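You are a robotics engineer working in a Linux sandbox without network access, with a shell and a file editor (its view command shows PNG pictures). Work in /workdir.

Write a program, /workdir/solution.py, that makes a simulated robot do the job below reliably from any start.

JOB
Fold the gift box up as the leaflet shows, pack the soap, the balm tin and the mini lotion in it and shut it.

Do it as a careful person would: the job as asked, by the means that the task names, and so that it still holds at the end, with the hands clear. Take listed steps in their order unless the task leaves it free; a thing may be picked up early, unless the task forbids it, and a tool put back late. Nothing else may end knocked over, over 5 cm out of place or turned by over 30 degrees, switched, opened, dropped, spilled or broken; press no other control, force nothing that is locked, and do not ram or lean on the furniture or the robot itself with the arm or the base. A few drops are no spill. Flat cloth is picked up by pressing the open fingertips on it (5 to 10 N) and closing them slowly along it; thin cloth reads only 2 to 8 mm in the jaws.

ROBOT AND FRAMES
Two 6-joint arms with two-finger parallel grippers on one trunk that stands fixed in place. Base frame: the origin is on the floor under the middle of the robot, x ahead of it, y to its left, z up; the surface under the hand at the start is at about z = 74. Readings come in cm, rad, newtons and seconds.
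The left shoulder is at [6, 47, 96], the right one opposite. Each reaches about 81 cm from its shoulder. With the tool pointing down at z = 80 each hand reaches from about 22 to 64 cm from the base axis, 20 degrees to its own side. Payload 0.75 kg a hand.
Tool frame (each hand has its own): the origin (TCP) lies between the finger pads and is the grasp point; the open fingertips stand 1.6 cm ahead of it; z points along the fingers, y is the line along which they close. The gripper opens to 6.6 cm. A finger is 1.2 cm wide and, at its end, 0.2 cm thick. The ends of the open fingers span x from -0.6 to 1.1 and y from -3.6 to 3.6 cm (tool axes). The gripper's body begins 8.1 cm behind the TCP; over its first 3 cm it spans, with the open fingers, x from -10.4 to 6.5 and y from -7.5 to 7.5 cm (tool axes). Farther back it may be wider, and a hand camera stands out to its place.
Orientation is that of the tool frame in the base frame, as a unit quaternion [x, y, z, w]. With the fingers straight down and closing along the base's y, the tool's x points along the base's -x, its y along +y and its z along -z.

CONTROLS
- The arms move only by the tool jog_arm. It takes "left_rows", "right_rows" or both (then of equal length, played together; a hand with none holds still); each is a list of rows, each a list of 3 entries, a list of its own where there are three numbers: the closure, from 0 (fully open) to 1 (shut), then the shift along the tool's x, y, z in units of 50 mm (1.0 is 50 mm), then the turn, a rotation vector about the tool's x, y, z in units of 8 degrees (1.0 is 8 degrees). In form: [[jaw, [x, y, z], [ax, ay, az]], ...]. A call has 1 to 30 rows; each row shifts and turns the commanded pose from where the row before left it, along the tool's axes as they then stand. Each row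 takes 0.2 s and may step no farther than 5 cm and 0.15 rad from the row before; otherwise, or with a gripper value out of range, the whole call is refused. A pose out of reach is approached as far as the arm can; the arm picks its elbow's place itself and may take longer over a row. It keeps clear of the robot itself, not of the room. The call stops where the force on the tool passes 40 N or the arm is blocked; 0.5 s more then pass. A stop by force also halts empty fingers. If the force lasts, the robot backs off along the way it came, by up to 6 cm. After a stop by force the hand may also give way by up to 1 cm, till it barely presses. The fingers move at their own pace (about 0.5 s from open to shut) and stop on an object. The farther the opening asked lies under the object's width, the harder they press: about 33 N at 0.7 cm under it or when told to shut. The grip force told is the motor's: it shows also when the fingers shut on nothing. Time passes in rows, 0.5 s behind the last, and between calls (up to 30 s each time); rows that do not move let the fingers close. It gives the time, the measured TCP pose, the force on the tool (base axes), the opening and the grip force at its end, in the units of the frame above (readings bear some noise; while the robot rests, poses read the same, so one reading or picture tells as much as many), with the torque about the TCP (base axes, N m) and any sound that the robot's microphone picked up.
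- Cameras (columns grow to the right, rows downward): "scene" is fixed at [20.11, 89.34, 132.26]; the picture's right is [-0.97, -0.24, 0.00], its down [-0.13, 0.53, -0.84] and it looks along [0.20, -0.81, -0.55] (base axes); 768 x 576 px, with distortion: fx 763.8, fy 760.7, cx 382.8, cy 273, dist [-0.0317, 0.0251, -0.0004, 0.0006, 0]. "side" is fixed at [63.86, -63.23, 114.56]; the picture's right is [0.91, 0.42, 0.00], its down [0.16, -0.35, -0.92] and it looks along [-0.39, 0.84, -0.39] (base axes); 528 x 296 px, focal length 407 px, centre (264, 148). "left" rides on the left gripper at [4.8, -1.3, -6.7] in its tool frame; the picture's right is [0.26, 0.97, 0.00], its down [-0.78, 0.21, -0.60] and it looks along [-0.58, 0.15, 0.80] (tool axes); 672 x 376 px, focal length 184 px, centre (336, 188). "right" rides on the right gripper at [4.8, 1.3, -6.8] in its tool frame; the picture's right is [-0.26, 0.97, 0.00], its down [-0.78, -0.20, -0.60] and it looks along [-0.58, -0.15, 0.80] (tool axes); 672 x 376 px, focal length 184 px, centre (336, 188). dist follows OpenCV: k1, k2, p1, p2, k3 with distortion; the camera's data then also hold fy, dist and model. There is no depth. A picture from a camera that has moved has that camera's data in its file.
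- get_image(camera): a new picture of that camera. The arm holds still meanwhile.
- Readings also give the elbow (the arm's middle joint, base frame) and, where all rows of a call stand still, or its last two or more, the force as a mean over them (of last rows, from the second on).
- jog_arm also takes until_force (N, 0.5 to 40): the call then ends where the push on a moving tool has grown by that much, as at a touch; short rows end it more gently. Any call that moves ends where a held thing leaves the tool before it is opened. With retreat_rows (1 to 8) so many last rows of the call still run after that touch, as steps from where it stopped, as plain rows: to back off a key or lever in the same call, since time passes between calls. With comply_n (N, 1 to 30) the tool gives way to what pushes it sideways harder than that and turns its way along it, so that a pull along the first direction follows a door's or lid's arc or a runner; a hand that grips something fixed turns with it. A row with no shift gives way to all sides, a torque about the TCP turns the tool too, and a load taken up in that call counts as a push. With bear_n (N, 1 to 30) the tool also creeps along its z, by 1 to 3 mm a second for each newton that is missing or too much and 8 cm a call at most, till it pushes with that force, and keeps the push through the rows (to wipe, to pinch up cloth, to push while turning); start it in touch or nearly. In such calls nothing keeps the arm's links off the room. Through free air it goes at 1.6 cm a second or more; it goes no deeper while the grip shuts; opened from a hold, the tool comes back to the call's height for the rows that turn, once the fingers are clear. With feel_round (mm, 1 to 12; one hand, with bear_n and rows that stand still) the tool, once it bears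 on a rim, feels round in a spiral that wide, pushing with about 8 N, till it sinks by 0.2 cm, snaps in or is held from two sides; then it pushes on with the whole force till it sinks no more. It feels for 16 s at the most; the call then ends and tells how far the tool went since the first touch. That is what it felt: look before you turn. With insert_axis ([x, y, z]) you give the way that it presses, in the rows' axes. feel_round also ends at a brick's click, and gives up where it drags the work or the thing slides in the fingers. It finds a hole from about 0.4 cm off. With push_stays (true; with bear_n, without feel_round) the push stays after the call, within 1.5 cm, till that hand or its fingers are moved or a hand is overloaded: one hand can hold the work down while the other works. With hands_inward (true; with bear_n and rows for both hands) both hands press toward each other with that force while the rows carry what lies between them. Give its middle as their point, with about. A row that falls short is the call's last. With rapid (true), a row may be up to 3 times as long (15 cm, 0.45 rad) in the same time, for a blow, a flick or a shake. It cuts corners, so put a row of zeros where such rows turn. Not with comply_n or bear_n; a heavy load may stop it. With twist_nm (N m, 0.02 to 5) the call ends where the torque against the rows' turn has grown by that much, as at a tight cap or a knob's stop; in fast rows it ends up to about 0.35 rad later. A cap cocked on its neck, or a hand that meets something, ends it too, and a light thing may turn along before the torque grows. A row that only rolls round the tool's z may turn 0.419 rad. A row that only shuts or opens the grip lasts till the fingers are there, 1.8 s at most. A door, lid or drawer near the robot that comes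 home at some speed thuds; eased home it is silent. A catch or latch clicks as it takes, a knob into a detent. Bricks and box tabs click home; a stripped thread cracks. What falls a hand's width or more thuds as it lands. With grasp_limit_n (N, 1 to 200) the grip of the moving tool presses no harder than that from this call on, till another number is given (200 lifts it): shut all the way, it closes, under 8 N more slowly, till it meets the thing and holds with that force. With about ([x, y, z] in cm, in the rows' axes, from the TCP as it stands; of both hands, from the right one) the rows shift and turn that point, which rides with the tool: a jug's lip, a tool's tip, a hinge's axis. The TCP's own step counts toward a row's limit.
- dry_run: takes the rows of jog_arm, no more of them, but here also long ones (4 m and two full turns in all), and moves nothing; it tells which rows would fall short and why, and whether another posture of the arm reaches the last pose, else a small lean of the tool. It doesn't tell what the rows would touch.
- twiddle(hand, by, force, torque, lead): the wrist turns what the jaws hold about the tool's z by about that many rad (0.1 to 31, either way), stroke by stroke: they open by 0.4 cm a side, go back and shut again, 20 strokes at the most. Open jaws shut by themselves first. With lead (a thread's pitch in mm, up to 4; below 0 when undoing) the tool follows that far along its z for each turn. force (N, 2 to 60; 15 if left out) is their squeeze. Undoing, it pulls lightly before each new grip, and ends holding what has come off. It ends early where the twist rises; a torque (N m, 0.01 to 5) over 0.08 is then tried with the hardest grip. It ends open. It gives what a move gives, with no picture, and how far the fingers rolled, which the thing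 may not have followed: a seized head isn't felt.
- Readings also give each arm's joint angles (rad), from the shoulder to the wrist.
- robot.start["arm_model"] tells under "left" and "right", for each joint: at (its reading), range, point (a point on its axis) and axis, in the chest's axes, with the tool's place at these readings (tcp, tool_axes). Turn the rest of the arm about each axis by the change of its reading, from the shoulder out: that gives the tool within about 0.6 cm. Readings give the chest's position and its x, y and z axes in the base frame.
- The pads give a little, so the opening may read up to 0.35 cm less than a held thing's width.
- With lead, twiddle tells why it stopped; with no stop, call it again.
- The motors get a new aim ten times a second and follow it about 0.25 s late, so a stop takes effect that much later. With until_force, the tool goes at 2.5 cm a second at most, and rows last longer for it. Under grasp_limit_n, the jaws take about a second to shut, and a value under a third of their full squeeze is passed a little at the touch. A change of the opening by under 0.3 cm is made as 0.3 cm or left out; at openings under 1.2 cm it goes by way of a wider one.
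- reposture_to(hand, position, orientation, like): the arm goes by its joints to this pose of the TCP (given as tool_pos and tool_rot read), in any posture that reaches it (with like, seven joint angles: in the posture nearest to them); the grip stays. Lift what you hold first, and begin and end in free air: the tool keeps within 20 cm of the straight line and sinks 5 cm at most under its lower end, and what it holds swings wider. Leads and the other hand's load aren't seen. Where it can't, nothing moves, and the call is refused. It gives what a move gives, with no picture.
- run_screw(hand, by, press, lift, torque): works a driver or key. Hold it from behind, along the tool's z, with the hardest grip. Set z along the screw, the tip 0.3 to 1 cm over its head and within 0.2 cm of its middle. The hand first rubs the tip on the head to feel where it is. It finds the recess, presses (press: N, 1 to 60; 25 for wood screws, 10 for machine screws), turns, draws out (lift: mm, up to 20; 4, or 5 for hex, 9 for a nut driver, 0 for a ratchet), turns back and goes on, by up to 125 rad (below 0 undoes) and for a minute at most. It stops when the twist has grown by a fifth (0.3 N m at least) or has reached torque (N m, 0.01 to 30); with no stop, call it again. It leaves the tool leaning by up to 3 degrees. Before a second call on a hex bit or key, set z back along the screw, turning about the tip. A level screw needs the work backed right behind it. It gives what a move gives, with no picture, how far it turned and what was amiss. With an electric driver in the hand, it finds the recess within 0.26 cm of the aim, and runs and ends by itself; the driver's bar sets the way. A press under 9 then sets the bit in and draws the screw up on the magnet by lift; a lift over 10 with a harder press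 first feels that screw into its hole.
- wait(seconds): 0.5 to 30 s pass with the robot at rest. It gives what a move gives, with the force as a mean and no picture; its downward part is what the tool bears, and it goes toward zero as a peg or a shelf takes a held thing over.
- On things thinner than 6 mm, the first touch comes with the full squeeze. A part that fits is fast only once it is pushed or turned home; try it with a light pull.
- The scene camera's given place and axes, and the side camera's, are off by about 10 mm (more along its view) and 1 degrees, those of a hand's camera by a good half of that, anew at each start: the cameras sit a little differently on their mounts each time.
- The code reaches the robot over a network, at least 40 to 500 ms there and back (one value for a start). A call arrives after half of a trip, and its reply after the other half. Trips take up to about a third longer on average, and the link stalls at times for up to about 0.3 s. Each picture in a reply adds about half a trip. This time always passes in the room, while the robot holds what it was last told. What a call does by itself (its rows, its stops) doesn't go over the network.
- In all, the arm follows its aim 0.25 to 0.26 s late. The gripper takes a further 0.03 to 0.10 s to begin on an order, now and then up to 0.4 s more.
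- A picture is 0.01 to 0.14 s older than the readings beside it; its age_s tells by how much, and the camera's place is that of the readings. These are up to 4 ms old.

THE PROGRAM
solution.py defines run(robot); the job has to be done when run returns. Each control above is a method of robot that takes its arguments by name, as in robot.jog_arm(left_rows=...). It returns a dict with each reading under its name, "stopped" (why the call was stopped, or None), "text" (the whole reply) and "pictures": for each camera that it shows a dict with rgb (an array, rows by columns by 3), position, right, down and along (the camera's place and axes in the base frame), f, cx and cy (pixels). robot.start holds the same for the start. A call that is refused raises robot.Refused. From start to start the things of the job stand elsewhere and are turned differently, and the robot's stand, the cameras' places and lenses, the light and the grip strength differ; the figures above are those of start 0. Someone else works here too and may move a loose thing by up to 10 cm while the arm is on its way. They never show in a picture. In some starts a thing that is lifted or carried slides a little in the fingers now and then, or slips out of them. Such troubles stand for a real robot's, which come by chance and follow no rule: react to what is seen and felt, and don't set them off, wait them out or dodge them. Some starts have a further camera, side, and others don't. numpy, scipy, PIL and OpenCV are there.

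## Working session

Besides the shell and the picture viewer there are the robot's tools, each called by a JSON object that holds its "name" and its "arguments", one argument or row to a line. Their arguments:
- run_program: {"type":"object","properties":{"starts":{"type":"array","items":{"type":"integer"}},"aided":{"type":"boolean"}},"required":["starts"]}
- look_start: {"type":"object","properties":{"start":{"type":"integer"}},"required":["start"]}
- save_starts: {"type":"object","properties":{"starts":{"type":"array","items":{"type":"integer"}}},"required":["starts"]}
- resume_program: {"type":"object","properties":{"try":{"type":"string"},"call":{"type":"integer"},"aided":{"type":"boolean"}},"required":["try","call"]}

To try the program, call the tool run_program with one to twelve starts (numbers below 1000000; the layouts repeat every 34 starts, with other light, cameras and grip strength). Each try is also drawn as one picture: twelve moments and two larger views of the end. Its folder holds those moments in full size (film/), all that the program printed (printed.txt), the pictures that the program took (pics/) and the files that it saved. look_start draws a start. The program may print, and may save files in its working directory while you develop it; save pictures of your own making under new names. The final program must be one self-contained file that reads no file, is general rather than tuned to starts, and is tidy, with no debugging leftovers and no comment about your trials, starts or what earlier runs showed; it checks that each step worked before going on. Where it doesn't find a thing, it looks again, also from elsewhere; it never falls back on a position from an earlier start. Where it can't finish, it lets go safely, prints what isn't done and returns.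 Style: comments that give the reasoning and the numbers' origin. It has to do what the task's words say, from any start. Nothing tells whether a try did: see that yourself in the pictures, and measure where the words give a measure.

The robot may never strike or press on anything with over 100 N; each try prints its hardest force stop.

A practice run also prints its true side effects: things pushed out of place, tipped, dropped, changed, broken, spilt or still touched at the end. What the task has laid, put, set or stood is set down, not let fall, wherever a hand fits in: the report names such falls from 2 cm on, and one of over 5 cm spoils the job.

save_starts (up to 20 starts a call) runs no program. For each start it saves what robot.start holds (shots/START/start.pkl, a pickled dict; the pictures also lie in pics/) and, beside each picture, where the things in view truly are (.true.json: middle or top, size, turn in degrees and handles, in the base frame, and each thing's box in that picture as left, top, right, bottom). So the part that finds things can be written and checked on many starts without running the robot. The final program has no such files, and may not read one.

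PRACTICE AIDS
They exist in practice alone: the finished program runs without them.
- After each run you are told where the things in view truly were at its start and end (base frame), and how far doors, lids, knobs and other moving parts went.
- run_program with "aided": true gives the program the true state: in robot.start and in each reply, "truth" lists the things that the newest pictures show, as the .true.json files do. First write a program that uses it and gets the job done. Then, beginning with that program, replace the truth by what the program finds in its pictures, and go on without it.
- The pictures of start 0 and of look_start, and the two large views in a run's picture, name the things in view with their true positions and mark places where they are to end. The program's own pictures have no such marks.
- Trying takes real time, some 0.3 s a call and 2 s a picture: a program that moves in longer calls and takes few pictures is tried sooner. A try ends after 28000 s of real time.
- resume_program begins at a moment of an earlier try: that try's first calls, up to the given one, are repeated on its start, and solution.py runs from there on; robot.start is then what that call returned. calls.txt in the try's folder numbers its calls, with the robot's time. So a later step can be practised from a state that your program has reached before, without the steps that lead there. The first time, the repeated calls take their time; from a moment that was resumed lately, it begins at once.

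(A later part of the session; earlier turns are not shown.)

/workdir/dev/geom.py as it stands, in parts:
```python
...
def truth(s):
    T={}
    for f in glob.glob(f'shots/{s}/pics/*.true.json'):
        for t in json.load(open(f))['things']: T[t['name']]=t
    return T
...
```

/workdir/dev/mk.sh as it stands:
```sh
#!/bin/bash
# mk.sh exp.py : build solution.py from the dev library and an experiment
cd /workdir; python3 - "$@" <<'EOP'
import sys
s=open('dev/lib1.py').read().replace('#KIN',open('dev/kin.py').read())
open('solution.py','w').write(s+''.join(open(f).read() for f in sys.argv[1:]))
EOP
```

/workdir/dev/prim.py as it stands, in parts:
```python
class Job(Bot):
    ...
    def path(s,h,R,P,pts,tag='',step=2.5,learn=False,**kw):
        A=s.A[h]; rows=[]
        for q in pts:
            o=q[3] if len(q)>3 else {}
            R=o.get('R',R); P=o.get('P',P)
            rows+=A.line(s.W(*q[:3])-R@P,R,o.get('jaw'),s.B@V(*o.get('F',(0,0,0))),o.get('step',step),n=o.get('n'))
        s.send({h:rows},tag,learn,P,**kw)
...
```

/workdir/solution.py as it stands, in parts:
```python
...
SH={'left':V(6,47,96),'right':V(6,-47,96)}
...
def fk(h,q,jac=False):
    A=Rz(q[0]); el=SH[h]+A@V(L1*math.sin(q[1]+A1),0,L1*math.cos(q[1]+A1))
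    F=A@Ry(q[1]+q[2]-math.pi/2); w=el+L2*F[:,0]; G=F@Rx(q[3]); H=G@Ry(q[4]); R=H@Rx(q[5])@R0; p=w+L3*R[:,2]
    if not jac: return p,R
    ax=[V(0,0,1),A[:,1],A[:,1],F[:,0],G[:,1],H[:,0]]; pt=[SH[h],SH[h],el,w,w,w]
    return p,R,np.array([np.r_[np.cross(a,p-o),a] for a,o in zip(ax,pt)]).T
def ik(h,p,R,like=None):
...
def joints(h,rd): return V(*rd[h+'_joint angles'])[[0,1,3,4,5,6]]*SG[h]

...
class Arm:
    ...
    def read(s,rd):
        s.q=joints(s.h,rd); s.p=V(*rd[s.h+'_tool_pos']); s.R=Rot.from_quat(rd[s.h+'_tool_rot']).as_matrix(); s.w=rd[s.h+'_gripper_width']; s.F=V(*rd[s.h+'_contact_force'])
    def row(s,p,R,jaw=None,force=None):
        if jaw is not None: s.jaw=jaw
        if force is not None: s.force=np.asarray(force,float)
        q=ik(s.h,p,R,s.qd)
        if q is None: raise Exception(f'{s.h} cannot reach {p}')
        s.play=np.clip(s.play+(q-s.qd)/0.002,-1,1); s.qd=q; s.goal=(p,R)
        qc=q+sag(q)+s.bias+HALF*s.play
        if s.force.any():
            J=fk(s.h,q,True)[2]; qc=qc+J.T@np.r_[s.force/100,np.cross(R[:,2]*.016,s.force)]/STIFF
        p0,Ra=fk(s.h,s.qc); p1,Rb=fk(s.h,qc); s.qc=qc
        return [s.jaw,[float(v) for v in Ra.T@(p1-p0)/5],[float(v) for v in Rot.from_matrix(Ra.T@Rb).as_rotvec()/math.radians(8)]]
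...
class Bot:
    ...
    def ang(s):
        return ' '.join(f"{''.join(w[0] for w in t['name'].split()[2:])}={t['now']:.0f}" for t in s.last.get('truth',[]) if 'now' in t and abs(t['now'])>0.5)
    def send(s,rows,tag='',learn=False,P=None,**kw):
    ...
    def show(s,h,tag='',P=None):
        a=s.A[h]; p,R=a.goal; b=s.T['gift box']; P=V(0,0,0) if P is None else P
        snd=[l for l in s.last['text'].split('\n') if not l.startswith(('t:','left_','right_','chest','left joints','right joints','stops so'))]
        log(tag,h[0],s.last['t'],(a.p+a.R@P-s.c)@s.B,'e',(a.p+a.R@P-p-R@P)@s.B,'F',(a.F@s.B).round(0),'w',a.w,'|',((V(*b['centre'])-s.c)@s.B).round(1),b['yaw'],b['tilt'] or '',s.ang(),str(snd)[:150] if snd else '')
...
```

View /workdir/pics/leaf.png

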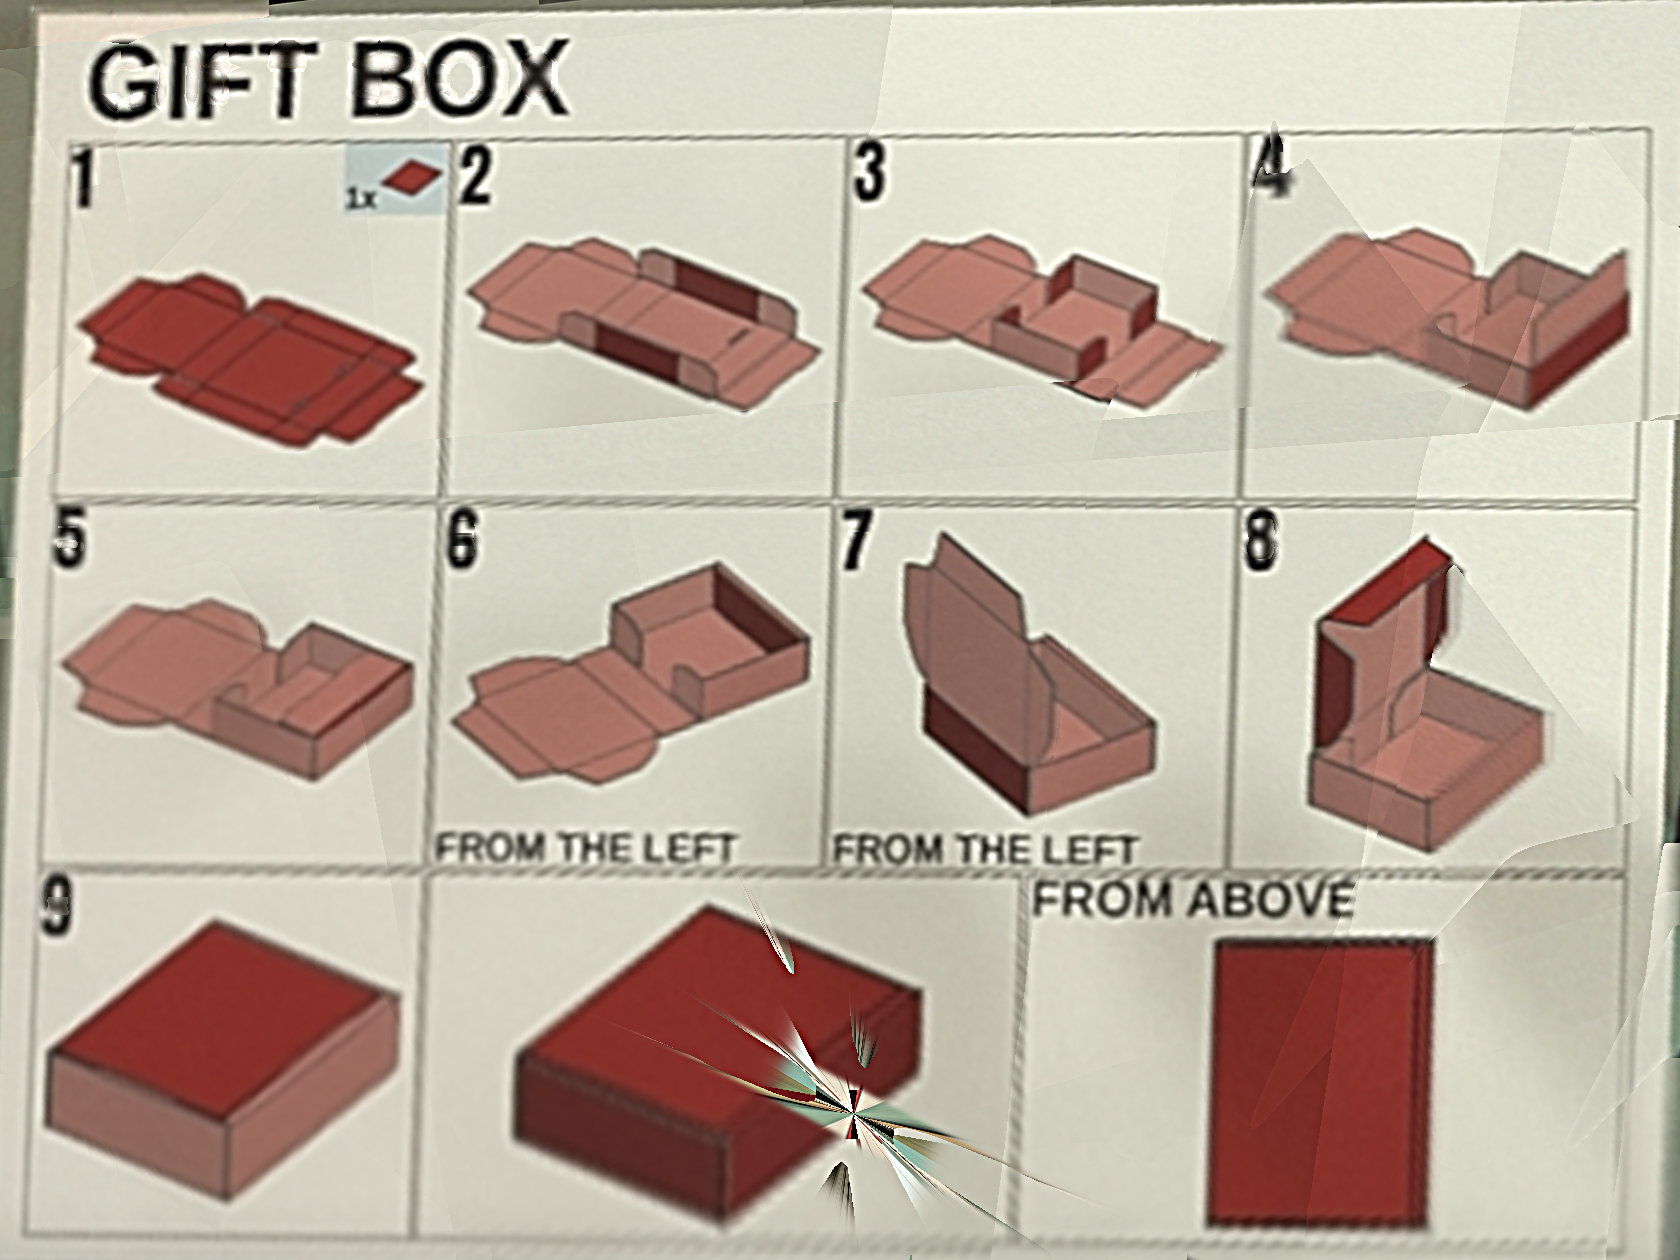

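```bash
cd /workdir; python3 - <<'E'
import sys; sys.path.insert(0,'dev')
from geom import *
T=truth(33)
for n,t in T.items(): print(n,{k:v for k,v in t.items() if k not in('name','box')})
E
ls runs; ls $(dev/L) $(dev/L)/film; cat $(dev/L)/log.txt | cut -c1-200
```

```text
gift box {'centre': [36.6, 10.9, 74.1], 'size': [17.3, 13.8, 0.3], 'yaw': -13.0, 'tilt': 0, 'foot_top_z': [74.0, 74.3]}
soap {'centre': [41.5, -20.7, 75.9], 'size': [7.5, 4.8, 2.2], 'yaw': 107.0, 'tilt': 0, 'foot_top_z': [74.8, 77.0]}
gift box inside {'top': [36.7, 11.1, 74.3], 'size': [14.6, 10.1], 'yaw': -13.0}
balm tin {'centre': [50.0, -18.1, 75.8], 'size': [4.9, 4.9, 2.0], 'yaw': 91.0, 'tilt': 0, 'foot_top_z': [74.8, 76.8]}
mini lotion {'centre': [58.8, -17.5, 75.9], 'size': [3.8, 10.1, 2.2], 'yaw': -174.0, 'tilt': 0, 'foot_top_z': [74.7, 77.0]}
gift box front wall {'centre': [34.5, 1.8, 74.1], 'moves': 'turns', 'axis': [-0.97, 0.23, 0.0], 'pivot': [35.0, 4.2, 74.1], 'now': -0.0, 'shut_open': [90.0, 0.0]}
gift box left side {'centre': [25.9, 13.5, 74.1], 'moves': 'turns', 'axis': [0.23, 0.97, 0.0], 'pivot': [28.2, 12.9, 74.1], 'now': 0.0, 'shut_open': [90.0, 0.0]}
gift box wall top {'centre': [33.8, -0.8, 74.1], 'moves': 'turns', 'axis': [-0.97, 0.23, 0.0], 'pivot': [33.9, -0.5, 74.1], 'now': -0.0, 'shut_open': [90.0, 0.0]}
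gift box back wall {'centre': [38.8, 20.0, 74.1], 'moves': 'turns', 'axis': [0.97, -0.23, 0.0], 'pivot': [38.2, 17.6, 74.1], 'now': -0.0, 'shut_open': [90.0, 0.0]}
gift box left front ear {'centre': [23.7, 4.2, 74.1], 'handles': [[24.1, 1.8, 74.1]], 'moves': 'turns', 'axis': [-0.97, 0.23, 0.0], 'pivot': [24.3, 7.1, 74.1], 'now': -0.0, 'shut_open': [90.0, 0.0]}
gift box inner wall {'centre': [33.2, -3.5, 74.1], 'handles': [[32.9, -5.0, 74.1]], 'moves': 'turns', 'axis': [-0.97, 0.23, 0.0], 'pivot': [33.8, -1.1, 74.1], 'now': 0.0, 'shut_open': [90.0, 0.0]}
gift box left back ear {'centre': [28.0, 22.5, 74.1], 'handles': [[29.4, 24.3, 74.1]], 'moves': 'turns', 'axis': [0.97, -0.23, 0.0], 'pivot': [27.3, 19.9, 74.1], 'now': 0.0, 'shut_open': [90.0, 0.0]}
gift box right side {'centre': [47.4, 8.4, 74.1], 'moves': 'turns', 'axis': [-0.23, -0.97, 0.0], 'pivot': [45.1, 8.9, 74.1], 'now': 0.0, 'shut_open': [90.0, 0.0]}
gift box right front ear {'centre': [45.2, -0.9, 74.1], 'handles': [[44.3, -3.0, 74.1]], 'moves': 'turns', 'axis': [-0.97, 0.23, 0.0], 'pivot': [45.9, 2.0, 74.1], 'now': -0.0, 'shut_open': [90.0, 0.0]}
gift box right back ear {'centre': [49.5, 17.4, 74.1], 'handles': [[49.6, 19.5, 74.1]], 'moves': 'turns', 'axis': [0.97, -0.23, 0.0], 'pivot': [49.0, 14.7, 74.1], 'now': 0.0, 'shut_open': [90.0, 0.0]}
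gift box lid {'centre': [40.8, 28.5, 74.1], 'moves': 'turns', 'axis': [0.97, -0.23, 0.0], 'pivot': [39.3, 22.3, 74.1], 'now': -0.0, 'shut_open': [90.0, 0.0]}
003_start10
004_start33
005_start33
006_start33
007_start33
008_start33
009_start33
010_start33
011_start33
012_start33
/workdir/runs/012_start33:
calls.txt
film
film.png
log.txt
pics
printed.txt
solution.py

/workdir/runs/012_start33/film:
00_0s.png
01_14s.png
02_26s.png
03_31s.png
04_42s.png
05_51s.png
06_61s.png
07_67s.png
08_80s.png
09_86s.png
10_91s.png
11_96s.png
 l 2.2 [ 4.93 15.06 19.81] e [-0.07  0.06 -0.19] F [ 0. -1.  1.] w 6.6 | [0.  0.  0.1] -13.0   
hold r 9.1 [ 0.17 -3.21  0.32] e [ 0.17 -0.21  0.05] F [ -1. -10.  22.] w 0.0 | [0.  0.  0.1] -13.0   
table l 16.1 [14.48  1.17 -0.1 ] e [-0.07  0.17 -0.1 ] F [-6.  2.  8.] w 6.55 | [0.1 0.1 0.1] -13.0   
push l 17.5 [13.23  1.36 -0.09] e [-0.22  0.36 -0.09] F [9. 1. 2.] w 6.6 | [0.1 0.1 0.1] -13.0   
nudge l 18.4 [13.16  1.43  0.39] e [-0.29  0.43 -0.41] F [10. -1. -3.] w 6.6 | [-0.   0.1  0.1] -13.0  rs=6 
free l 20.2 [13.86  1.03 -0.14] e [-0.39  0.03 -0.14] F [-6.  1.  8.] w 6.5 | [-0.   0.1  0.1] -13.0  rs=1 
scoop l 23.0 [10.97  1.64  3.77] e [0.88 0.64 0.26] F [ 9. -2. -1.] w 6.6 | [-0.3  0.2  0.1] -12.0  rs=55 
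over l 25.6 [6.21 1.15 1.78] e [1.36 0.15 1.23] F [ 2.  2. 17.] w 6.6 | [-0.3  0.2  0.1] -12.0  rs=139 rbe=-8 rfe=-8 
rest l 27.8 [10.55  0.92  5.66] e [-0.1  -0.08 -0.14] F [-1. -1. -2.] w 6.6 | [-0.3  0.2  0.1] -12.0  rs=72 rbe=-1 rfe=-1 
table l 33.0 [-14.47   0.84   1.01] e [ 0.08 -0.16  1.01] F [-0.  0.  2.] w 6.6 | [0.  0.  0.1] -12.0  rs=72 rfe=-1 rbe=-1 ["left hand out of reach, approached as far as the arm can: row 1 (row 1: the
push l 34.4 [-12.37   1.24   1.38] e [1.08 0.24 1.38] F [0. 1. 1.] w 6.6 | [0.  0.  0.1] -12.0  rs=72 rfe=-1 rbe=-1 
nudge l 35.4 [-11.93   1.01   2.73] e [1.52 0.01 1.93] F [ 1. -1. -3.] w 6.6 | [0.  0.  0.1] -12.0  rs=72 rfe=-1 rbe=-1 
free l 36.9 [-14.18   1.01   1.  ] e [0.07 0.01 1.  ] F [2. 0. 1.] w 6.6 | [0.  0.  0.1] -12.0  rs=72 rfe=-1 rbe=-1 
scoop l 39.7 [-9.99  0.64  5.25] e [ 0.1  -0.36  1.74] F [-2.  1.  1.] w 6.6 | [0.  0.  0.1] -12.0  rs=72 rfe=-1 rbe=-1 
over l 42.3 [-4.83  1.29  1.66] e [0.02 0.29 1.11] F [-5.  8.  6.] w 6.6 | [0.  0.  0.1] -12.0  rs=72 rfe=-1 rbe=-1 
rest l 44.5 [-10.68   0.77   7.27] e [-0.03 -0.23  1.47] F [ 3. -1. -2.] w 6.6 | [-0.   0.1  0.1] -12.0  rs=72 rfe=-1 rbe=-1 
ear90 l 51.4 [4.49 6.59 1.04] e [-0.56  0.02 -0.56] F [-2.  1.  0.] w 6.6 | [0.  0.  0.1] -12.0  rbe=-1 rs=56 rfe=-1 
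ear120 l 52.4 [4.94 4.91 1.01] e [-0.59  0.14 -0.59] F [-3.  2.  1.] w 6.6 | [0.  0.  0.1] -12.0  rbe=-1 rs=56 rfe=-1 
pinch l 54.6 [7.97 3.71 1.02] e [-0.38  0.74 -0.58] F [-5.  5.  4.] w 0.19 | [0.  0.  0.1] -12.0  rs=88 rbe=-1 rfe=-1 
rest l 56.7 [3.52 8.71 6.34] e [-0.63  0.14 -0.66] F [ 0. -0. -2.] w 6.6 | [0.  0.  0.1] -12.0  rbe=-1 rs=72 rfe=-1 
ear90 l 63.5 [-5.3   6.77  1.24] e [-0.25  0.2  -0.36] F [-2.  2.  2.] w 6.6 | [0.  0.  0.1] -12.0  rs=72 rfe=-1 
ear120 l 64.6 [-5.8   4.95  1.27] e [-0.27  0.18 -0.33] F [-1.  0.  1.] w 6.6 | [0.  0.  0.1] -12.0  rs=72 rfe=-1 
pinch l 66.8 [-8.59  3.22  0.93] e [-0.24  0.25 -0.67] F [ 2. -1. -1.] w 0.0 | [0.  0.  0.1] -12.0  rs=72 rfe=-1 rbe=-1 
rest l 68.9 [-4.35  8.28  6.77] e [-0.2  -0.29 -0.23] F [ 0. -1. -2.] w 6.6 | [0.  0.  0.1] -12.0  rs=72 rfe=-1 
hold l 79.7 [-0.48  3.14  0.2 ] e [-0.48  0.14 -0.07] F [-5.  5. 22.] w 0.0 | [0.  0.  0.1] -12.0  rs=72 rbe=-1 rfe=-1 
ear90 r 87.5 [ 5.07 -6.5   1.96] e [0.02 0.07 0.36] F [-2. -3.  1.] w 6.6 | [0.1 0.  0.1] -12.0  rfe=-1 rs=69 rbe=-1 
ear120 r 88.5 [ 5.61 -4.84  1.99] e [ 0.07 -0.07  0.39] F [-3. -5.  1.] w 6.6 | [0.1 0.  0.1] -12.0  rs=69 rfe=-1 rbe=-1 
pinch r 90.7 [ 9.01 -3.28  2.12] e [ 0.66 -0.31  0.52] F [ -3. -12.   4.] w 0.19 | [0.1 0.  0.1] -12.0  rs=93 rfe=-1 rbe=-1 
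rest r 92.9 [ 3.95 -8.39  7.02] e [-0.2   0.18  0.02] F [ 1.  4. -2.] w 6.6 | [0.1 0.  0.1] -12.0  rfe=-1 rs=72 rbe=-1 
```

View /workdir/start0/pics/000_scene.png

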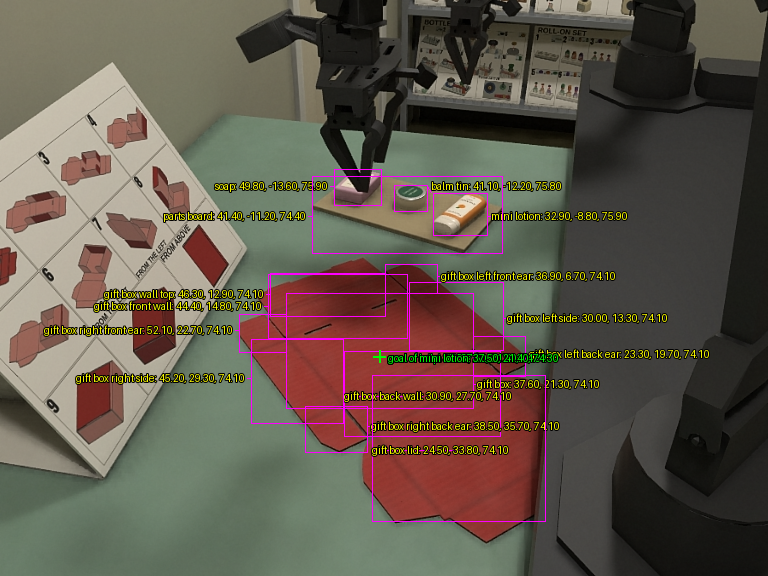

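```bash
cd /workdir; cat dev/maps.py; python3 - <<'E'
import sys; sys.path.insert(0,'dev')
from geom import *
for s in range(34):
    T=truth(s); b=T['gift box']; p=T.get('parts board'); l=T.get('leaflet')
    f=lambda t:'-' if t is None else f"{t['centre'][0]:.0f},{t['centre'][1]:.0f},{t['yaw']:.0f}"
    d=pickle.load(open(f'shots/{s}/start.pkl','rb'))
    print(s,'box',f(b),'| board',f(p),'| leaf',f(l),'| soap',f(T.get('soap')),'tin',f(T.get('balm tin')),'lot',f(T.get('mini lotion')),'| cam',np.round(d['pictures']['scene']['position']),'side' in d['pictures'])
E
```

```text
import sys; sys.path.insert(0,'dev')
from geom import *
tiles=[]
for s in range(34):
    d=pickle.load(open(f'shots/{s}/start.pkl','rb'))
    xx,yy=np.mgrid[85:5:-0.4,60:-45:-0.4]; P=np.stack([xx,yy,0*xx+74],-1); out=None
    for c in ('scene','left','right','side'):
        cam=d['pictures'][c]; uv=proj(cam,P).astype(np.float32); uv[((P-cam['position'])@cam['along'])<1]=-5
        im=cv2.remap(cam['rgb'][...,::-1].copy(),uv[...,0],uv[...,1],cv2.INTER_LINEAR)
        if out is None: out=im
        else:
            f=out.astype(int); g=im.astype(int)
            m=((f.max(2)<75)&(f.max(2)-f.min(2)<16))&(g.max(2)-g.min(2)>16); out[m]=im[m]
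    px=lambda x,y:(int((60-y)/.4),int((85-x)/.4))
    for x in range(10,85,10): cv2.line(out,px(x,60),px(x,-45),(90,90,90) if x!=30 else (255,255,255),1)
    cv2.line(out,px(5,0),px(85,0),(255,255,255),1)
    cv2.circle(out,px(6,47),int(60/.4),(255,200,0),1); cv2.circle(out,px(6,-47),int(60/.4),(0,200,255),1);cv2.circle(out,px(6,-47),int(72/.4),(0,200,255),1)
    cv2.putText(out,str(s),(3,18),0,.6,(0,255,255),2); tiles.append(out)
tiles+=[tiles[0]*0]*2
cv2.imwrite('pics/a.png',np.vstack([np.hstack(tiles[i:i+6]) for i in range(0,36,6)]))
0 box 38,21,46 | board 41,-11,-106 | leaf - | soap 50,-14,-100 tin 41,-12,-116 lot 33,-9,-21 | cam [ 20.  89. 132.] True
1 box 34,16,-25 | board 43,-16,-108 | leaf - | soap 51,-18,-102 tin 42,-16,-118 lot 34,-13,-23 | cam [ 21.  96. 174.] True
2 box 42,25,-5 | board 45,-10,-34 | leaf - | soap 50,-3,-28 tin 46,-11,-44 lot 40,-17,51 | cam [ -3.  78. 139.] True
3 box 48,25,-3 | board 44,-13,2 | leaf - | soap 44,-4,8 tin 45,-13,-8 lot 45,-22,87 | cam [ 81.  94. 183.] True
4 box 38,13,10 | board 38,-17,117 | leaf - | soap 30,-21,123 tin 38,-16,107 lot 46,-13,-158 | cam [ -9. -30. 159.] True
5 box 43,4,6 | board 50,-26,-172 | leaf - | soap 51,-34,-166 tin 48,-26,178 lot 48,-17,-87 | cam [  7.  64. 189.] True
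6 box 44,17,-14 | board - | leaf - | soap 40,-24,122 tin 48,-19,106 lot 56,-16,-159 | cam [ 15. -91. 156.] True
7 box 41,7,19 | board 47,-22,143 | leaf - | soap 42,-29,149 tin 46,-22,133 lot 52,-15,-132 | cam [-13. -45. 145.] True
8 box 49,22,26 | board 50,-13,84 | leaf - | soap 42,-12,90 tin 51,-12,74 lot 59,-14,169 | cam [-10. 143. 177.] True
9 box 45,22,23 | board - | leaf - | soap 57,-18,-138 tin 51,-11,-154 lot 46,-4,-59 | cam [ 68. -48. 147.] True
10 box 36,22,-6 | board 44,-10,129 | leaf 68,34,-79 | soap 37,-16,135 tin 43,-10,119 lot 50,-5,-146 | cam [ -8. -50. 186.] True
11 box 38,6,-17 | board 45,-18,-63 | leaf - | soap 53,-14,-57 tin 46,-19,-73 lot 38,-22,22 | cam [ 28.  69. 148.] True
12 box 34,15,-8 | board 44,-19,-67 | leaf - | soap 52,-16,-61 tin 44,-20,-77 lot 36,-22,18 | cam [ 13. -38. 158.] True
13 box 37,4,28 | board - | leaf - | soap 36,-30,105 tin 44,-27,89 lot 53,-27,-176 | cam [ 72.  40. 158.] True
14 box 34,5,-6 | board 39,-26,-124 | leaf - | soap 46,-31,-118 tin 39,-26,-134 lot 32,-21,-39 | cam [-50. -92. 198.] True
15 box 36,10,-20 | board 35,-25,8 | leaf - | soap 34,-16,14 tin 36,-25,-2 lot 36,-34,93 | cam [ 58.  66. 147.] True
16 box 46,6,0 | board 38,-19,-95 | leaf - | soap 47,-20,-89 tin 38,-20,-105 lot 29,-18,-10 | cam [ -9. 101. 151.] True
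17 box 50,20,-1 | board 45,-16,159 | leaf - | soap 42,-25,165 tin 44,-16,149 lot 48,-8,-116 | cam [ -5. -25. 154.] True
18 box 42,12,-19 | board 45,-23,-11 | leaf - | soap 47,-14,-5 tin 46,-23,-21 lot 43,-31,74 | cam [-11. 116. 194.] True
19 box 42,11,23 | board - | leaf - | soap 64,-18,-59 tin 56,-22,-75 lot 48,-25,20 | cam [ 23.  73. 145.] True
20 box 33,6,-36 | board 40,-19,117 | leaf - | soap 33,-23,123 tin 40,-18,107 lot 48,-15,-158 | cam [ 11. -41. 158.] True
21 box 44,22,27 | board 40,-12,131 | leaf - | soap 33,-18,137 tin 39,-11,121 lot 46,-6,-144 | cam [  7.  72. 154.] True
22 box 34,11,14 | board - | leaf - | soap 43,-24,116 tin 51,-20,100 lot 59,-18,-165 | cam [ 15.  64. 152.] True
23 box 34,26,2 | board 38,-10,-47 | leaf - | soap 45,-4,-41 tin 39,-10,-57 lot 32,-16,38 | cam [  0.  86. 135.] True
24 box 40,20,27 | board 46,-15,-118 | leaf - | soap 54,-19,-112 tin 45,-16,-128 lot 38,-11,-33 | cam [ 12.  78. 143.] True
25 box 49,18,-21 | board - | leaf - | soap 64,-20,-121 tin 56,-15,-137 lot 49,-9,-42 | cam [-23.  73. 166.] True
26 box 44,13,-2 | board 42,-16,96 | leaf - | soap 33,-17,102 tin 42,-15,86 lot 51,-15,-179 | cam [ 24.  82. 135.] True
27 box 35,11,-19 | board - | leaf - | soap 45,-34,-177 tin 44,-25,167 lot 46,-16,-98 | cam [ 69.  42. 161.] True
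28 box 44,18,-31 | board 55,-19,69 | leaf - | soap 47,-16,75 tin 56,-18,59 lot 63,-23,154 | cam [ 17.  68. 153.] True
29 box 42,16,-28 | board - | leaf - | soap 45,-12,117 tin 53,-7,101 lot 61,-5,-164 | cam [ 24. -93. 159.] True
30 box 44,10,2 | board 51,-20,4 | leaf - | soap 50,-12,10 tin 52,-20,-6 lot 51,-29,89 | cam [ -3. -36. 151.] True
31 box 48,11,-11 | board - | leaf - | soap 41,-24,111 tin 49,-21,95 lot 58,-20,-170 | cam [ 34.  76. 141.] True
32 box 34,16,-11 | board - | leaf - | soap 34,-14,97 tin 42,-13,81 lot 51,-14,176 | cam [ 11.  74. 144.] True
33 box 37,11,-13 | board - | leaf - | soap 42,-21,107 tin 50,-18,91 lot 59,-18,-174 | cam [ 27. -67. 132.] True
```

```bash
cd /workdir; python3 dev/maps.py
```

```text
(no output)
```

View /workdir/pics/a.png

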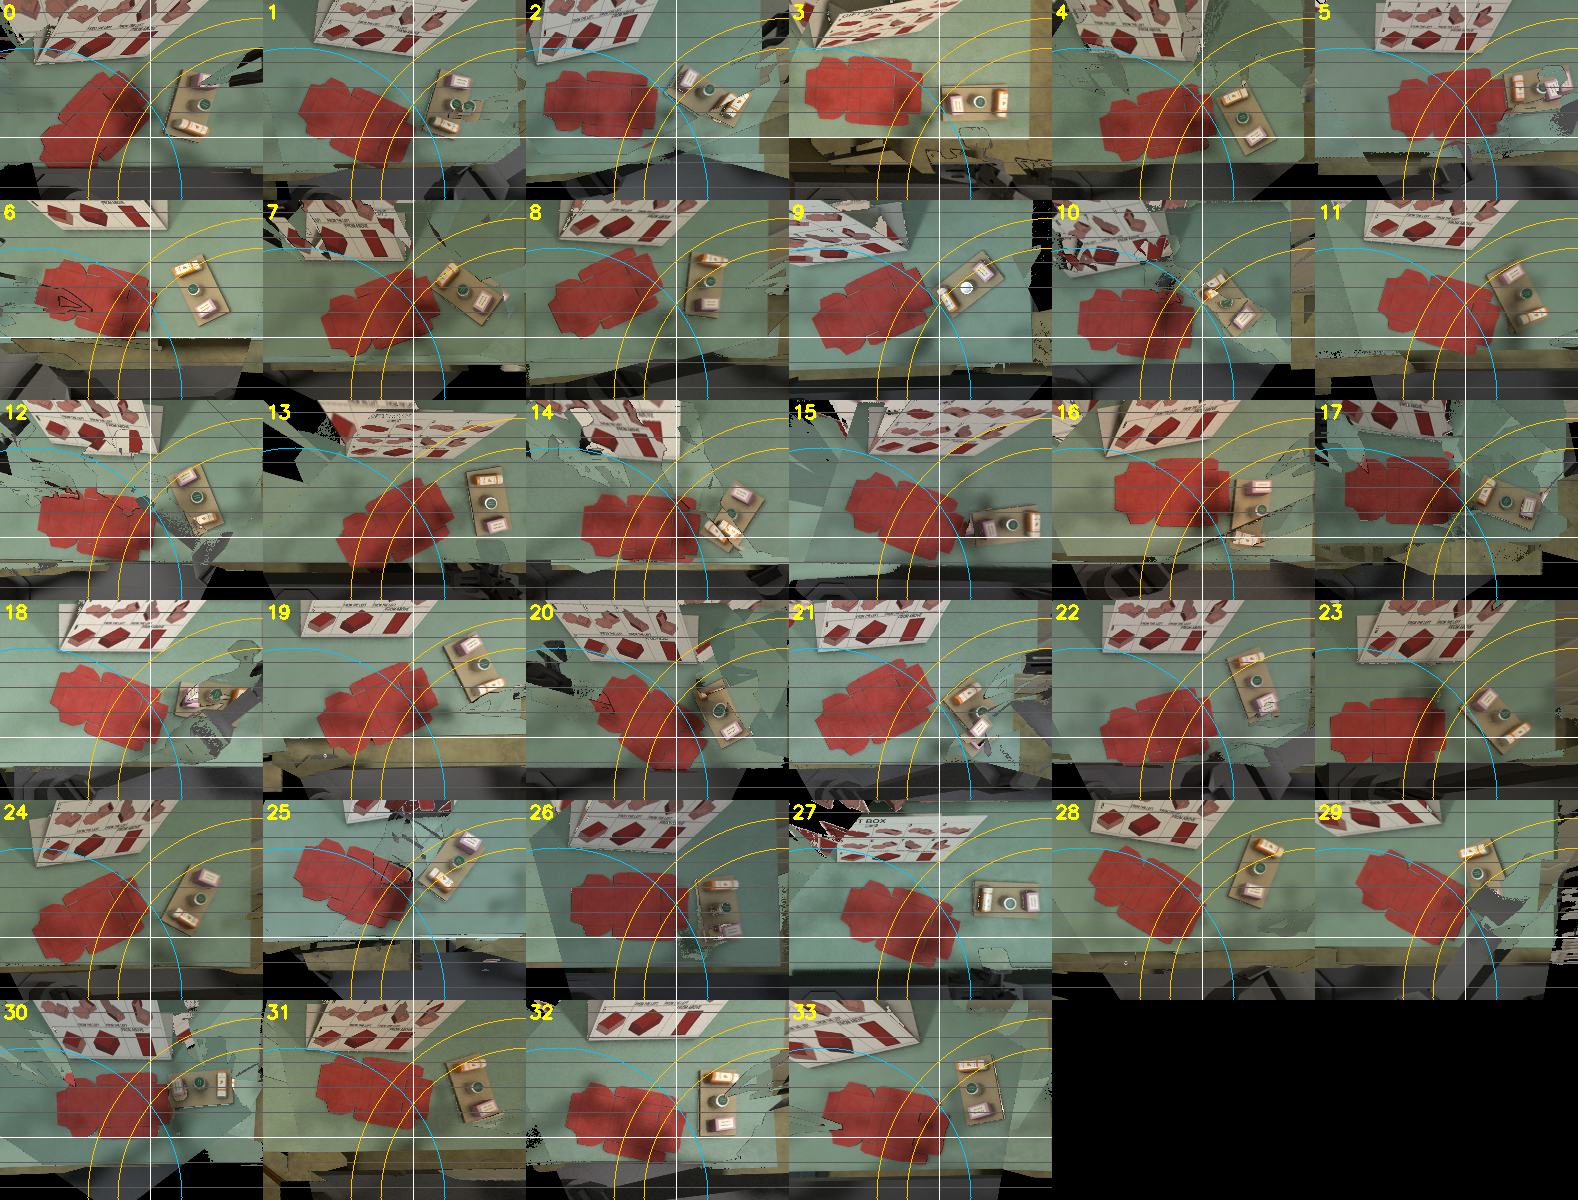

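```bash
cd /workdir; cat > dev/lib2.py <<'E'
import numpy as np, cv2, pickle, math
from scipy.spatial.transform import Rotation as Rot
np.set_printoptions(precision=2, suppress=True, linewidth=200)
V=lambda *a:np.array(a,float)
def unit(v):
    v=np.asarray(v,float); return v/np.linalg.norm(v)
def frame(z,x):
    z=unit(z); x=np.asarray(x,float); x=unit(x-z*(x@z)); return np.column_stack([x,np.cross(z,x),z])
def framey(z,y):
    z=unit(z); y=np.asarray(y,float); y=unit(y-z*(y@z)); return np.column_stack([np.cross(y,z),y,z])
def rz(deg): return Rot.from_euler('z',deg,degrees=True).as_matrix()
def rot(ax,deg): return Rot.from_rotvec(unit(ax)*math.radians(deg)).as_matrix()
cosd=lambda a:math.cos(math.radians(a)); sind=lambda a:math.sin(math.radians(a))
EX,EY,EZ=np.eye(3)
_log=open('log.txt','w')
def log(*a): print(*a,file=_log,flush=True)
#KIN
HALF=V(.0028,.013,.007,.0045,.003,.0055)
STIFF=V(88,250,220,50,80,15)
TIP=V(.25,0,1.6)
def sag(q): return V(0,-.023-.028*(math.sin(q[1]+A1)-.6),-.0065,0,-.003,0)
def lean(lx,ly,x=None,y=None):
    z=-unit(V(math.tan(math.radians(lx)),math.tan(math.radians(ly)),1))
    return frame(z,x) if x is not None else framey(z,y)
def corner(R,side=None,w=6.6):
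    x=.25+.6*np.clip(-R[2,0]*5,-1,1)
    return V(x,0 if side is None else np.sign(R[:,1]@side)*w/2,1.6)
class Arm:
    def __init__(s,h,rd):
        s.h=h; s.read(rd); s.bias=np.zeros(6); s.sync(); s.qc=s.q+sag(s.q); s.jaw=max(0,min(1,1-s.w/6.6)); s.rows=[]; s.P=TIP
    def sync(s):
        s.qd=s.q.copy(); s.qc=s.q.copy(); s.play=np.zeros(6); s.force=np.zeros(3); s.goal=fk(s.h,s.q)
    def read(s,rd):
        s.q=joints(s.h,rd); s.p=V(*rd[s.h+'_tool_pos']); s.R=Rot.from_quat(rd[s.h+'_tool_rot']).as_matrix(); s.w=rd[s.h+'_gripper_width']; s.F=V(*rd[s.h+'_contact_force'])
    def solve(s,p,R):
        q=ik(s.h,p,R)
        if q is None: raise Exception(f'{s.h} cannot reach {p}')
        return q
    def aim(s,q):
        s.play=np.clip(s.play+(q-s.qd)/0.002,-1,1); s.qd=q; p,R,J=fk(s.h,q,True); s.goal=(p,R)
        qc=q+sag(q)+s.bias+HALF*s.play+J.T@np.r_[s.force/100,np.cross(R@s.P/100,s.force)]/STIFF
        p0,Ra=fk(s.h,s.qc); p1,Rb=fk(s.h,qc); s.qc=qc; w=Rot.from_matrix(Ra.T@Rb).as_rotvec()
        n=int(max(np.linalg.norm(p1-p0)/4.9,np.linalg.norm(w)/.148))+1
        for i in range(n):
            Ri=Ra@Rot.from_rotvec(w*i/n).as_matrix()
            s.rows.append([float(s.jaw),(Ri.T@(p1-p0)/5/n).tolist(),(w/n/math.radians(8)).tolist()])
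    def line(s,tip,R,P,jaw=None,force=(0,0,0),step=2.5,n=None):
        p0,Ra=s.goal; t0=p0+Ra@P; s.P=P; f0=s.force; f1=np.asarray(force,float); j0=s.jaw; j1=j0 if jaw is None else jaw
        q5a,q5b=s.qd[5],s.solve(tip-R@P,R)[5]
        w=Rot.from_matrix(Ra.T@R).as_rotvec()
        n=n or max(1,int(math.ceil(max(np.linalg.norm(tip-t0)/step,max(np.linalg.norm(w),abs(q5b-q5a))/.13,np.linalg.norm(f1-f0)/5))))
        for i in range(1,n+1):
            u=i/n; Ri=Ra@Rot.from_rotvec(w*u).as_matrix()
            if abs(q5b-q5a)>1.5:
                Ri=frame(Ra[:,2]*(1-u)+R[:,2]*u,EX); q=s.solve(t0+(tip-t0)*u-Ri[:,2]*P[2],Ri); q[5]=q5a+(q5b-q5a)*u; Ri=fk(s.h,q)[1]
            s.force=f0+(f1-f0)*u; s.jaw=j0+(j1-j0)*u
            s.aim(s.solve(t0+(tip-t0)*u-Ri@P,Ri))
    def learn(s):
        s.bias+=(s.qd-s.q)*np.where(np.abs(s.play)>.9,1,.5)
class Bot:
    def __init__(s,robot):
        s.r=robot; s.last=robot.start; s.L,s.R=[Arm(h,s.last) for h in ('left','right')]; s.T={}; s.upd(); s.calls=0
    def upd(s):
        for t in s.last.get('truth',[]) or []: s.T[t['name'].replace('gift box ','')]=t
    def box(s):
        b=s.T['gift box']; c=V(*b['centre']); c[2]=74
        s.c,s.B=c,rz(b['yaw'])
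    def ang(s):
        return ' '.join(f"{''.join(w[0] for w in t['name'].split()[2:])}={t['now']:.0f}" for t in sorted(s.last.get('truth',[]),key=lambda t:t['name']) if 'now' in t and abs(t['now'])>0.5)
    def to(s,A,q,R=None,P=None,F=(0,0,0),**k):
        """queue a straight move of tool point P to q; all in the box frame"""
        A.line(s.c+s.B@np.asarray(q,float),A.goal[1] if R is None else s.B@R,A.P if P is None else P,force=s.B@np.asarray(F,float),**k)
    def at(s,A,P=None):
        p,R=A.goal; return (p+R@(A.P if P is None else P)-s.c)@s.B
    def go(s,tag=None,learn=False,**kw):
        arms=[A for A in (s.L,s.R) if A.rows]
        if not arms: return
        n=max(len(A.rows) for A in arms)
        rows={A.h+'_rows':A.rows+[[A.jaw,[0,0,0],[0,0,0]]]*(n-len(A.rows)) for A in arms}
        for A in arms: A.rows=[]
        for i in range(0,n,30):
            s.last=s.r.jog_arm(**{k:r[i:i+30] for k,r in rows.items()},**kw); s.calls+=1
            odd=s.last['stopped'] or 'out of reach' in s.last['text']
            if odd: break
        s.upd()
        for A in (s.L,s.R): A.read(s.last)
        if tag is not None or odd: s.show(arms,tag)
        for A in arms:
            if s.last['stopped'] or A.h+' hand out of reach' in s.last['text']: A.sync()
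            elif learn and not odd: A.learn()
    def show(s,arms,tag):
        b=s.T['gift box']; f=lambda v,d=1:','.join(f'{x:.{d}f}' for x in v); out=f"#{s.calls} {tag}"
        for a in arms:
            p,R=a.goal; out+=f" {a.h[0]} {f((a.p+a.R@a.P-s.c)@s.B)} e {f((a.p+a.R@a.P-p-R@a.P)@s.B)} F {f(a.F@s.B,0)} w{a.w:.1f}"
        snd=[l for l in s.last['text'].split('\n') if not l.startswith(('t:','left_','right_','chest','left joints','right joints','stops so'))]
        log(out,'|',f((V(*b['centre'])-s.c)@s.B),b['yaw'],b['tilt'] or '',s.ang(),str(snd)[:230] if snd else '')
    def pic(s,c):
        r=s.r.get_image(camera=c); s.calls+=1
        if 'truth' in r: s.last['truth']=r['truth']; s.upd()
        return r['pictures'][c]
    def up(s,A,z=9):
        q=s.at(A,TIP); s.to(A,(q[0],q[1],max(z,q[2])),P=TIP)
    def over(s,A,q,R,P,jaw,z=9):
        s.up(A,z); s.to(A,(q[0],q[1],max(z,q[2])),R,P,jaw=jaw,step=4); s.to(A,(q[0],q[1],q[2]+1.5)); s.go(learn=True)
        s.to(A,q); s.go(learn=True)
    def toward(s,A,q,deg):
        d=SH[A.h]-s.c-s.B@V(*q); d[2]=0; d=unit(d)@s.B
        return frame(-EZ*cosd(deg)-d*sind(deg),d)
    def hold(s,A,x,y,R,F=16):
        s.over(A,(x,y,1.1),R,corner(R),1); s.to(A,(x,y,.27),F=(0,0,-F)); s.go('hold')
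    def park(s,A,z=12):
        s.up(A,z); A.line(V(32,30 if A is s.L else -25,98),frame([0,0,-1],[-1,0,0]),TIP,step=4); s.go(learn=True)
E
cat > dev/p2.py <<'E'
class Job(Bot):
    def drag(s,x,y,yaw,F=7):
        pts={s.L:V(0,10,.27),s.R:V(0,-9,.27)}
        for A,q in pts.items():
            R=s.toward(A,q,10 if A is s.L else 40); s.over(A,q+EZ*.8,R,corner(R),1)
        for A,q in pts.items(): s.to(A,q,F=(0,0,-F))
        s.go('press')
        c0,y0=s.c.copy(),s.T['gift box']['yaw']; c1=V(x,y,74); n=int(max(np.linalg.norm(c1-c0),abs(yaw-y0)/5))+1
        for i in range(1,n+1):
            s.c=c0+(c1-c0)*i/n; s.B=rz(y0+(yaw-y0)*i/n)
            for A,q in pts.items(): s.to(A,q,s.toward(A,q,10 if A is s.L else 40),F=(0,0,-F),n=1)
        s.go('drag')
        for A,q in pts.items(): s.to(A,q+EZ*2)
        s.go('off'); s.box()
    def lift(s,A,R,o,u,L,dz=.8):
        """nudge and scoop the flat flap with hinge point o, outward direction u, length L"""
        pt=lambda r,z,fu=0,fz=0,**k:s.to(A,o+u*r+EZ*z,F=u*fu+EZ*fz,**k)
        s.over(A,o+u*(L+1.1)+EZ*.8,R,corner(R,u),0)
        pt(L+1.1,0,0,-6); pt(L,0,-4,-5,step=.4); pt(L,0,-7,-3); s.go('push')
        pt(L,dz/2,-7); pt(L,dz,-7); s.go('nudge')
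        pt(L,dz/2,-5); pt(L+.8,.3,step=.3); pt(L+.8,0,0,-5); s.go('free')
        pt(L-.1,0,-3,-4,step=.4); pt(L-.1,0,-5,-2)
        return pt
    def side(s,sg):
        L=4.8; pt=s.lift(s.L,lean(8*sg,30,x=EY),V(sg*8.65,0,0),EX*sg,L)
        for a in range(10,71,10): pt(L*cosd(a)-.2,L*sind(a)-min(a/45,1),-4*max(0,1-a/40))
        s.go('scoop'); r=L-1
        for a in range(80,141,12): pt(r*cosd(a)+.14*sind(a),.14+r*sind(a)-.14*cosd(a))
        s.go('over')
        for a in range(130,60,-20): pt((r+.3)*cosd(a),.3+(r+.3)*sind(a))
        pt(2,L+1); s.go('rest')
    def ear(s,A,sg,e,ly,top=180):
        R=lean(0,ly,x=EY*(1 if A is s.L else -1)); side=-EX*sg
        r=3.4; z=1.8; hx,hy=8.9,6.57
        s.over(A,(sg*13,e*(hy+r),z),R,corner(R,side),0)
        for a in range(0,121,15): s.to(A,(sg*(hx-r*sind(a)),e*(hy+r*cosd(a)),z))
        s.go('ear120')
        for a in range(135,top+1,15):
            x=r*sind(a)+.5; w=min(6.6,x+.3+(180-a)/30)
            s.to(A,(sg*(hx-x),e*(hy+r*cosd(a)),z),P=corner(R,side,w),jaw=1-w/6.6 if a<180 else 1,n=2)
        s.go('pinch')
        s.to(A,(sg*(hx-3.6),e*(hy-1.5),z),P=corner(R,side),jaw=0,n=3); s.to(A,(sg*(hx-4.5),e*(hy+1),z+1)); s.to(A,(sg*(hx-4.5),e*(hy+2),7)); s.go('rest')
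E
cat > dev/e10.py <<'E'
def run(robot):
    b=Job(robot); b.box(); L,R=b.L,b.R
    b.drag(40,18,-5)
    b.up(L,12); b.go()
    b.hold(R,0,-4,b.toward(R,(0,-4,0),42))
    b.side(1); b.side(-1); b.pic('scene')
    b.ear(L,1,1,20); b.ear(L,-1,1,20,165); b.park(R); b.hold(L,0,3,lean(0,35,x=EY))
    b.ear(R,-1,-1,-30,150); b.ear(R,1,-1,-40,165); b.park(R); b.park(L); b.pic('scene'); log(b.ang())
E
sed -i 's/lib1.py/lib2.py/' dev/mk.sh; dev/mk.sh dev/p2.py dev/e10.py; python3 -c "import ast;ast.parse(open('solution.py').read())"
```

```text
(no output)
```

{"name": "run_program", "arguments": {
  "starts": [33],
  "aided": true
}}

```text
start 33: the program ran to its end; ended at 109 s after 57 calls; force stops 0; side effects: gift is still touched; picture: runs/013_start33/film.png
truly, at the start (base frame, cm): gift box middle [36.6, 10.9, 74.1], turned -13.0 degrees; soap middle [41.5, -20.7, 75.9], turned 107.0 degrees; gift box inside top [36.7, 11.1, 74.3], turned -13.0 degrees; balm tin middle [50.0, -18.1, 75.8], turned 91.0 degrees; mini lotion middle [58.8, -17.5, 75.9], turned -174.0 degrees; gift box front wall middle [34.5, 1.8, 74.1], turned to -0.0 degrees (shut 90.0, open 0.0); gift box left side middle [25.9, 13.5, 74.1], turned to 0.0 degrees (shut 90.0, open 0.0); gift box wall top middle [33.8, -0.8, 74.1], turned to -0.0 degrees (shut 90.0, open 0.0); gift box back wall middle [38.8, 20.0, 74.1], turned to -0.0 degrees (shut 90.0, open 0.0); gift box left front ear middle [23.7, 4.2, 74.1], turned to -0.0 degrees (shut 90.0, open 0.0); gift box inner wall middle [33.2, -3.5, 74.1], turned to 0.0 degrees (shut 90.0, open 0.0); gift box left back ear middle [28.0, 22.5, 74.1], turned to 0.0 degrees (shut 90.0, open 0.0); gift box right side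 middle [47.4, 8.4, 74.1], turned to 0.0 degrees (shut 90.0, open 0.0); gift box right front ear middle [45.2, -0.9, 74.1], turned to -0.0 degrees (shut 90.0, open 0.0); gift box right back ear middle [49.5, 17.4, 74.1], turned to 0.0 degrees (shut 90.0, open 0.0); gift box lid middle [40.8, 28.5, 74.1], turned to -0.0 degrees (shut 90.0, open 0.0)
truly, at the end (base frame, cm): gift box middle [36.3, 12.9, 74.1], turned 11.0 degrees; soap middle [41.5, -20.7, 75.9], turned 107.0 degrees; gift box inside top [36.3, 13.1, 74.3], turned 11.0 degrees; balm tin middle [50.0, -18.1, 75.8], turned 91.0 degrees; mini lotion middle [58.8, -17.5, 75.9], turned -174.0 degrees; gift box front wall middle [38.1, 3.7, 74.2], turned to 0.0 degrees (shut 90.0, open 0.0); gift box wall top middle [38.6, 1.1, 74.2], turned to 0.2 degrees (shut 90.0, open 0.0); gift box left side middle [25.5, 10.8, 74.2], turned to 0.2 degrees (shut 90.0, open 0.0); gift box left front ear middle [27.3, 1.5, 74.2], turned to 1.0 degrees (shut 90.0, open 0.0); gift box inner wall middle [39.2, -1.6, 74.2], turned to 0.0 degrees (shut 90.0, open 0.0); gift box right side middle [46.0, 14.8, 76.3], turned to 61.0 degrees (shut 90.0, open 0.0); gift box right front ear middle [47.8, 5.4, 76.3], turned to 0.0 degrees (shut 90.0, open 0.0); gift box back wall middle [34.6, 22.1, 74.2], turned to 0.1 degrees (shut 90.0, open 0.0); gift box left back ear middle [23.7, 19.9, 74.2], turned to 0.5 degrees (shut 90.0, open 0.0); gift box right back ear middle [44.2, 23.9, 76.3], turned to 0.7 degrees (shut 90.0, open 0.0); gift box lid middle [32.9, 30.7, 74.2], turned to -0.1 degrees (shut 90.0, open 0.0)
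truly, parts that move: gift box front wall turns from 90 (shut) to 0 (open) degrees: -0 at the start, -0 to 4.9 on the way, 0 at the end; gift box left side turns from 90 (shut) to 0 (open) degrees: 0 at the start, -0.1 to 0.5 on the way, 0.2 at the end; gift box wall top turns from 90 (shut) to 0 (open) degrees: -0 at the start, -0 to 0.2 on the way, 0.2 at the end; gift box back wall turns from 90 (shut) to 0 (open) degrees: -0 at the start, -0.9 to 0.2 on the way, 0.1 at the end; gift box left front ear turns from 90 (shut) to 0 (open) degrees: -0 at the start, -0 to 4.6 on the way, 1 at the end; gift box inner wall turns from 90 (shut) to 0 (open) degrees: 0 at the start, 0 to 0 on the way, 0 at the end; gift box left back ear turns from 90 (shut) to 0 (open) degrees: 0 at the start, 0 to 0.6 on the way, 0.5 at the end; gift box right side turns from 90 (shut) to 0 (open) degrees: 0 at the start, 0 to 118.9 on the way, 61 at the end
```

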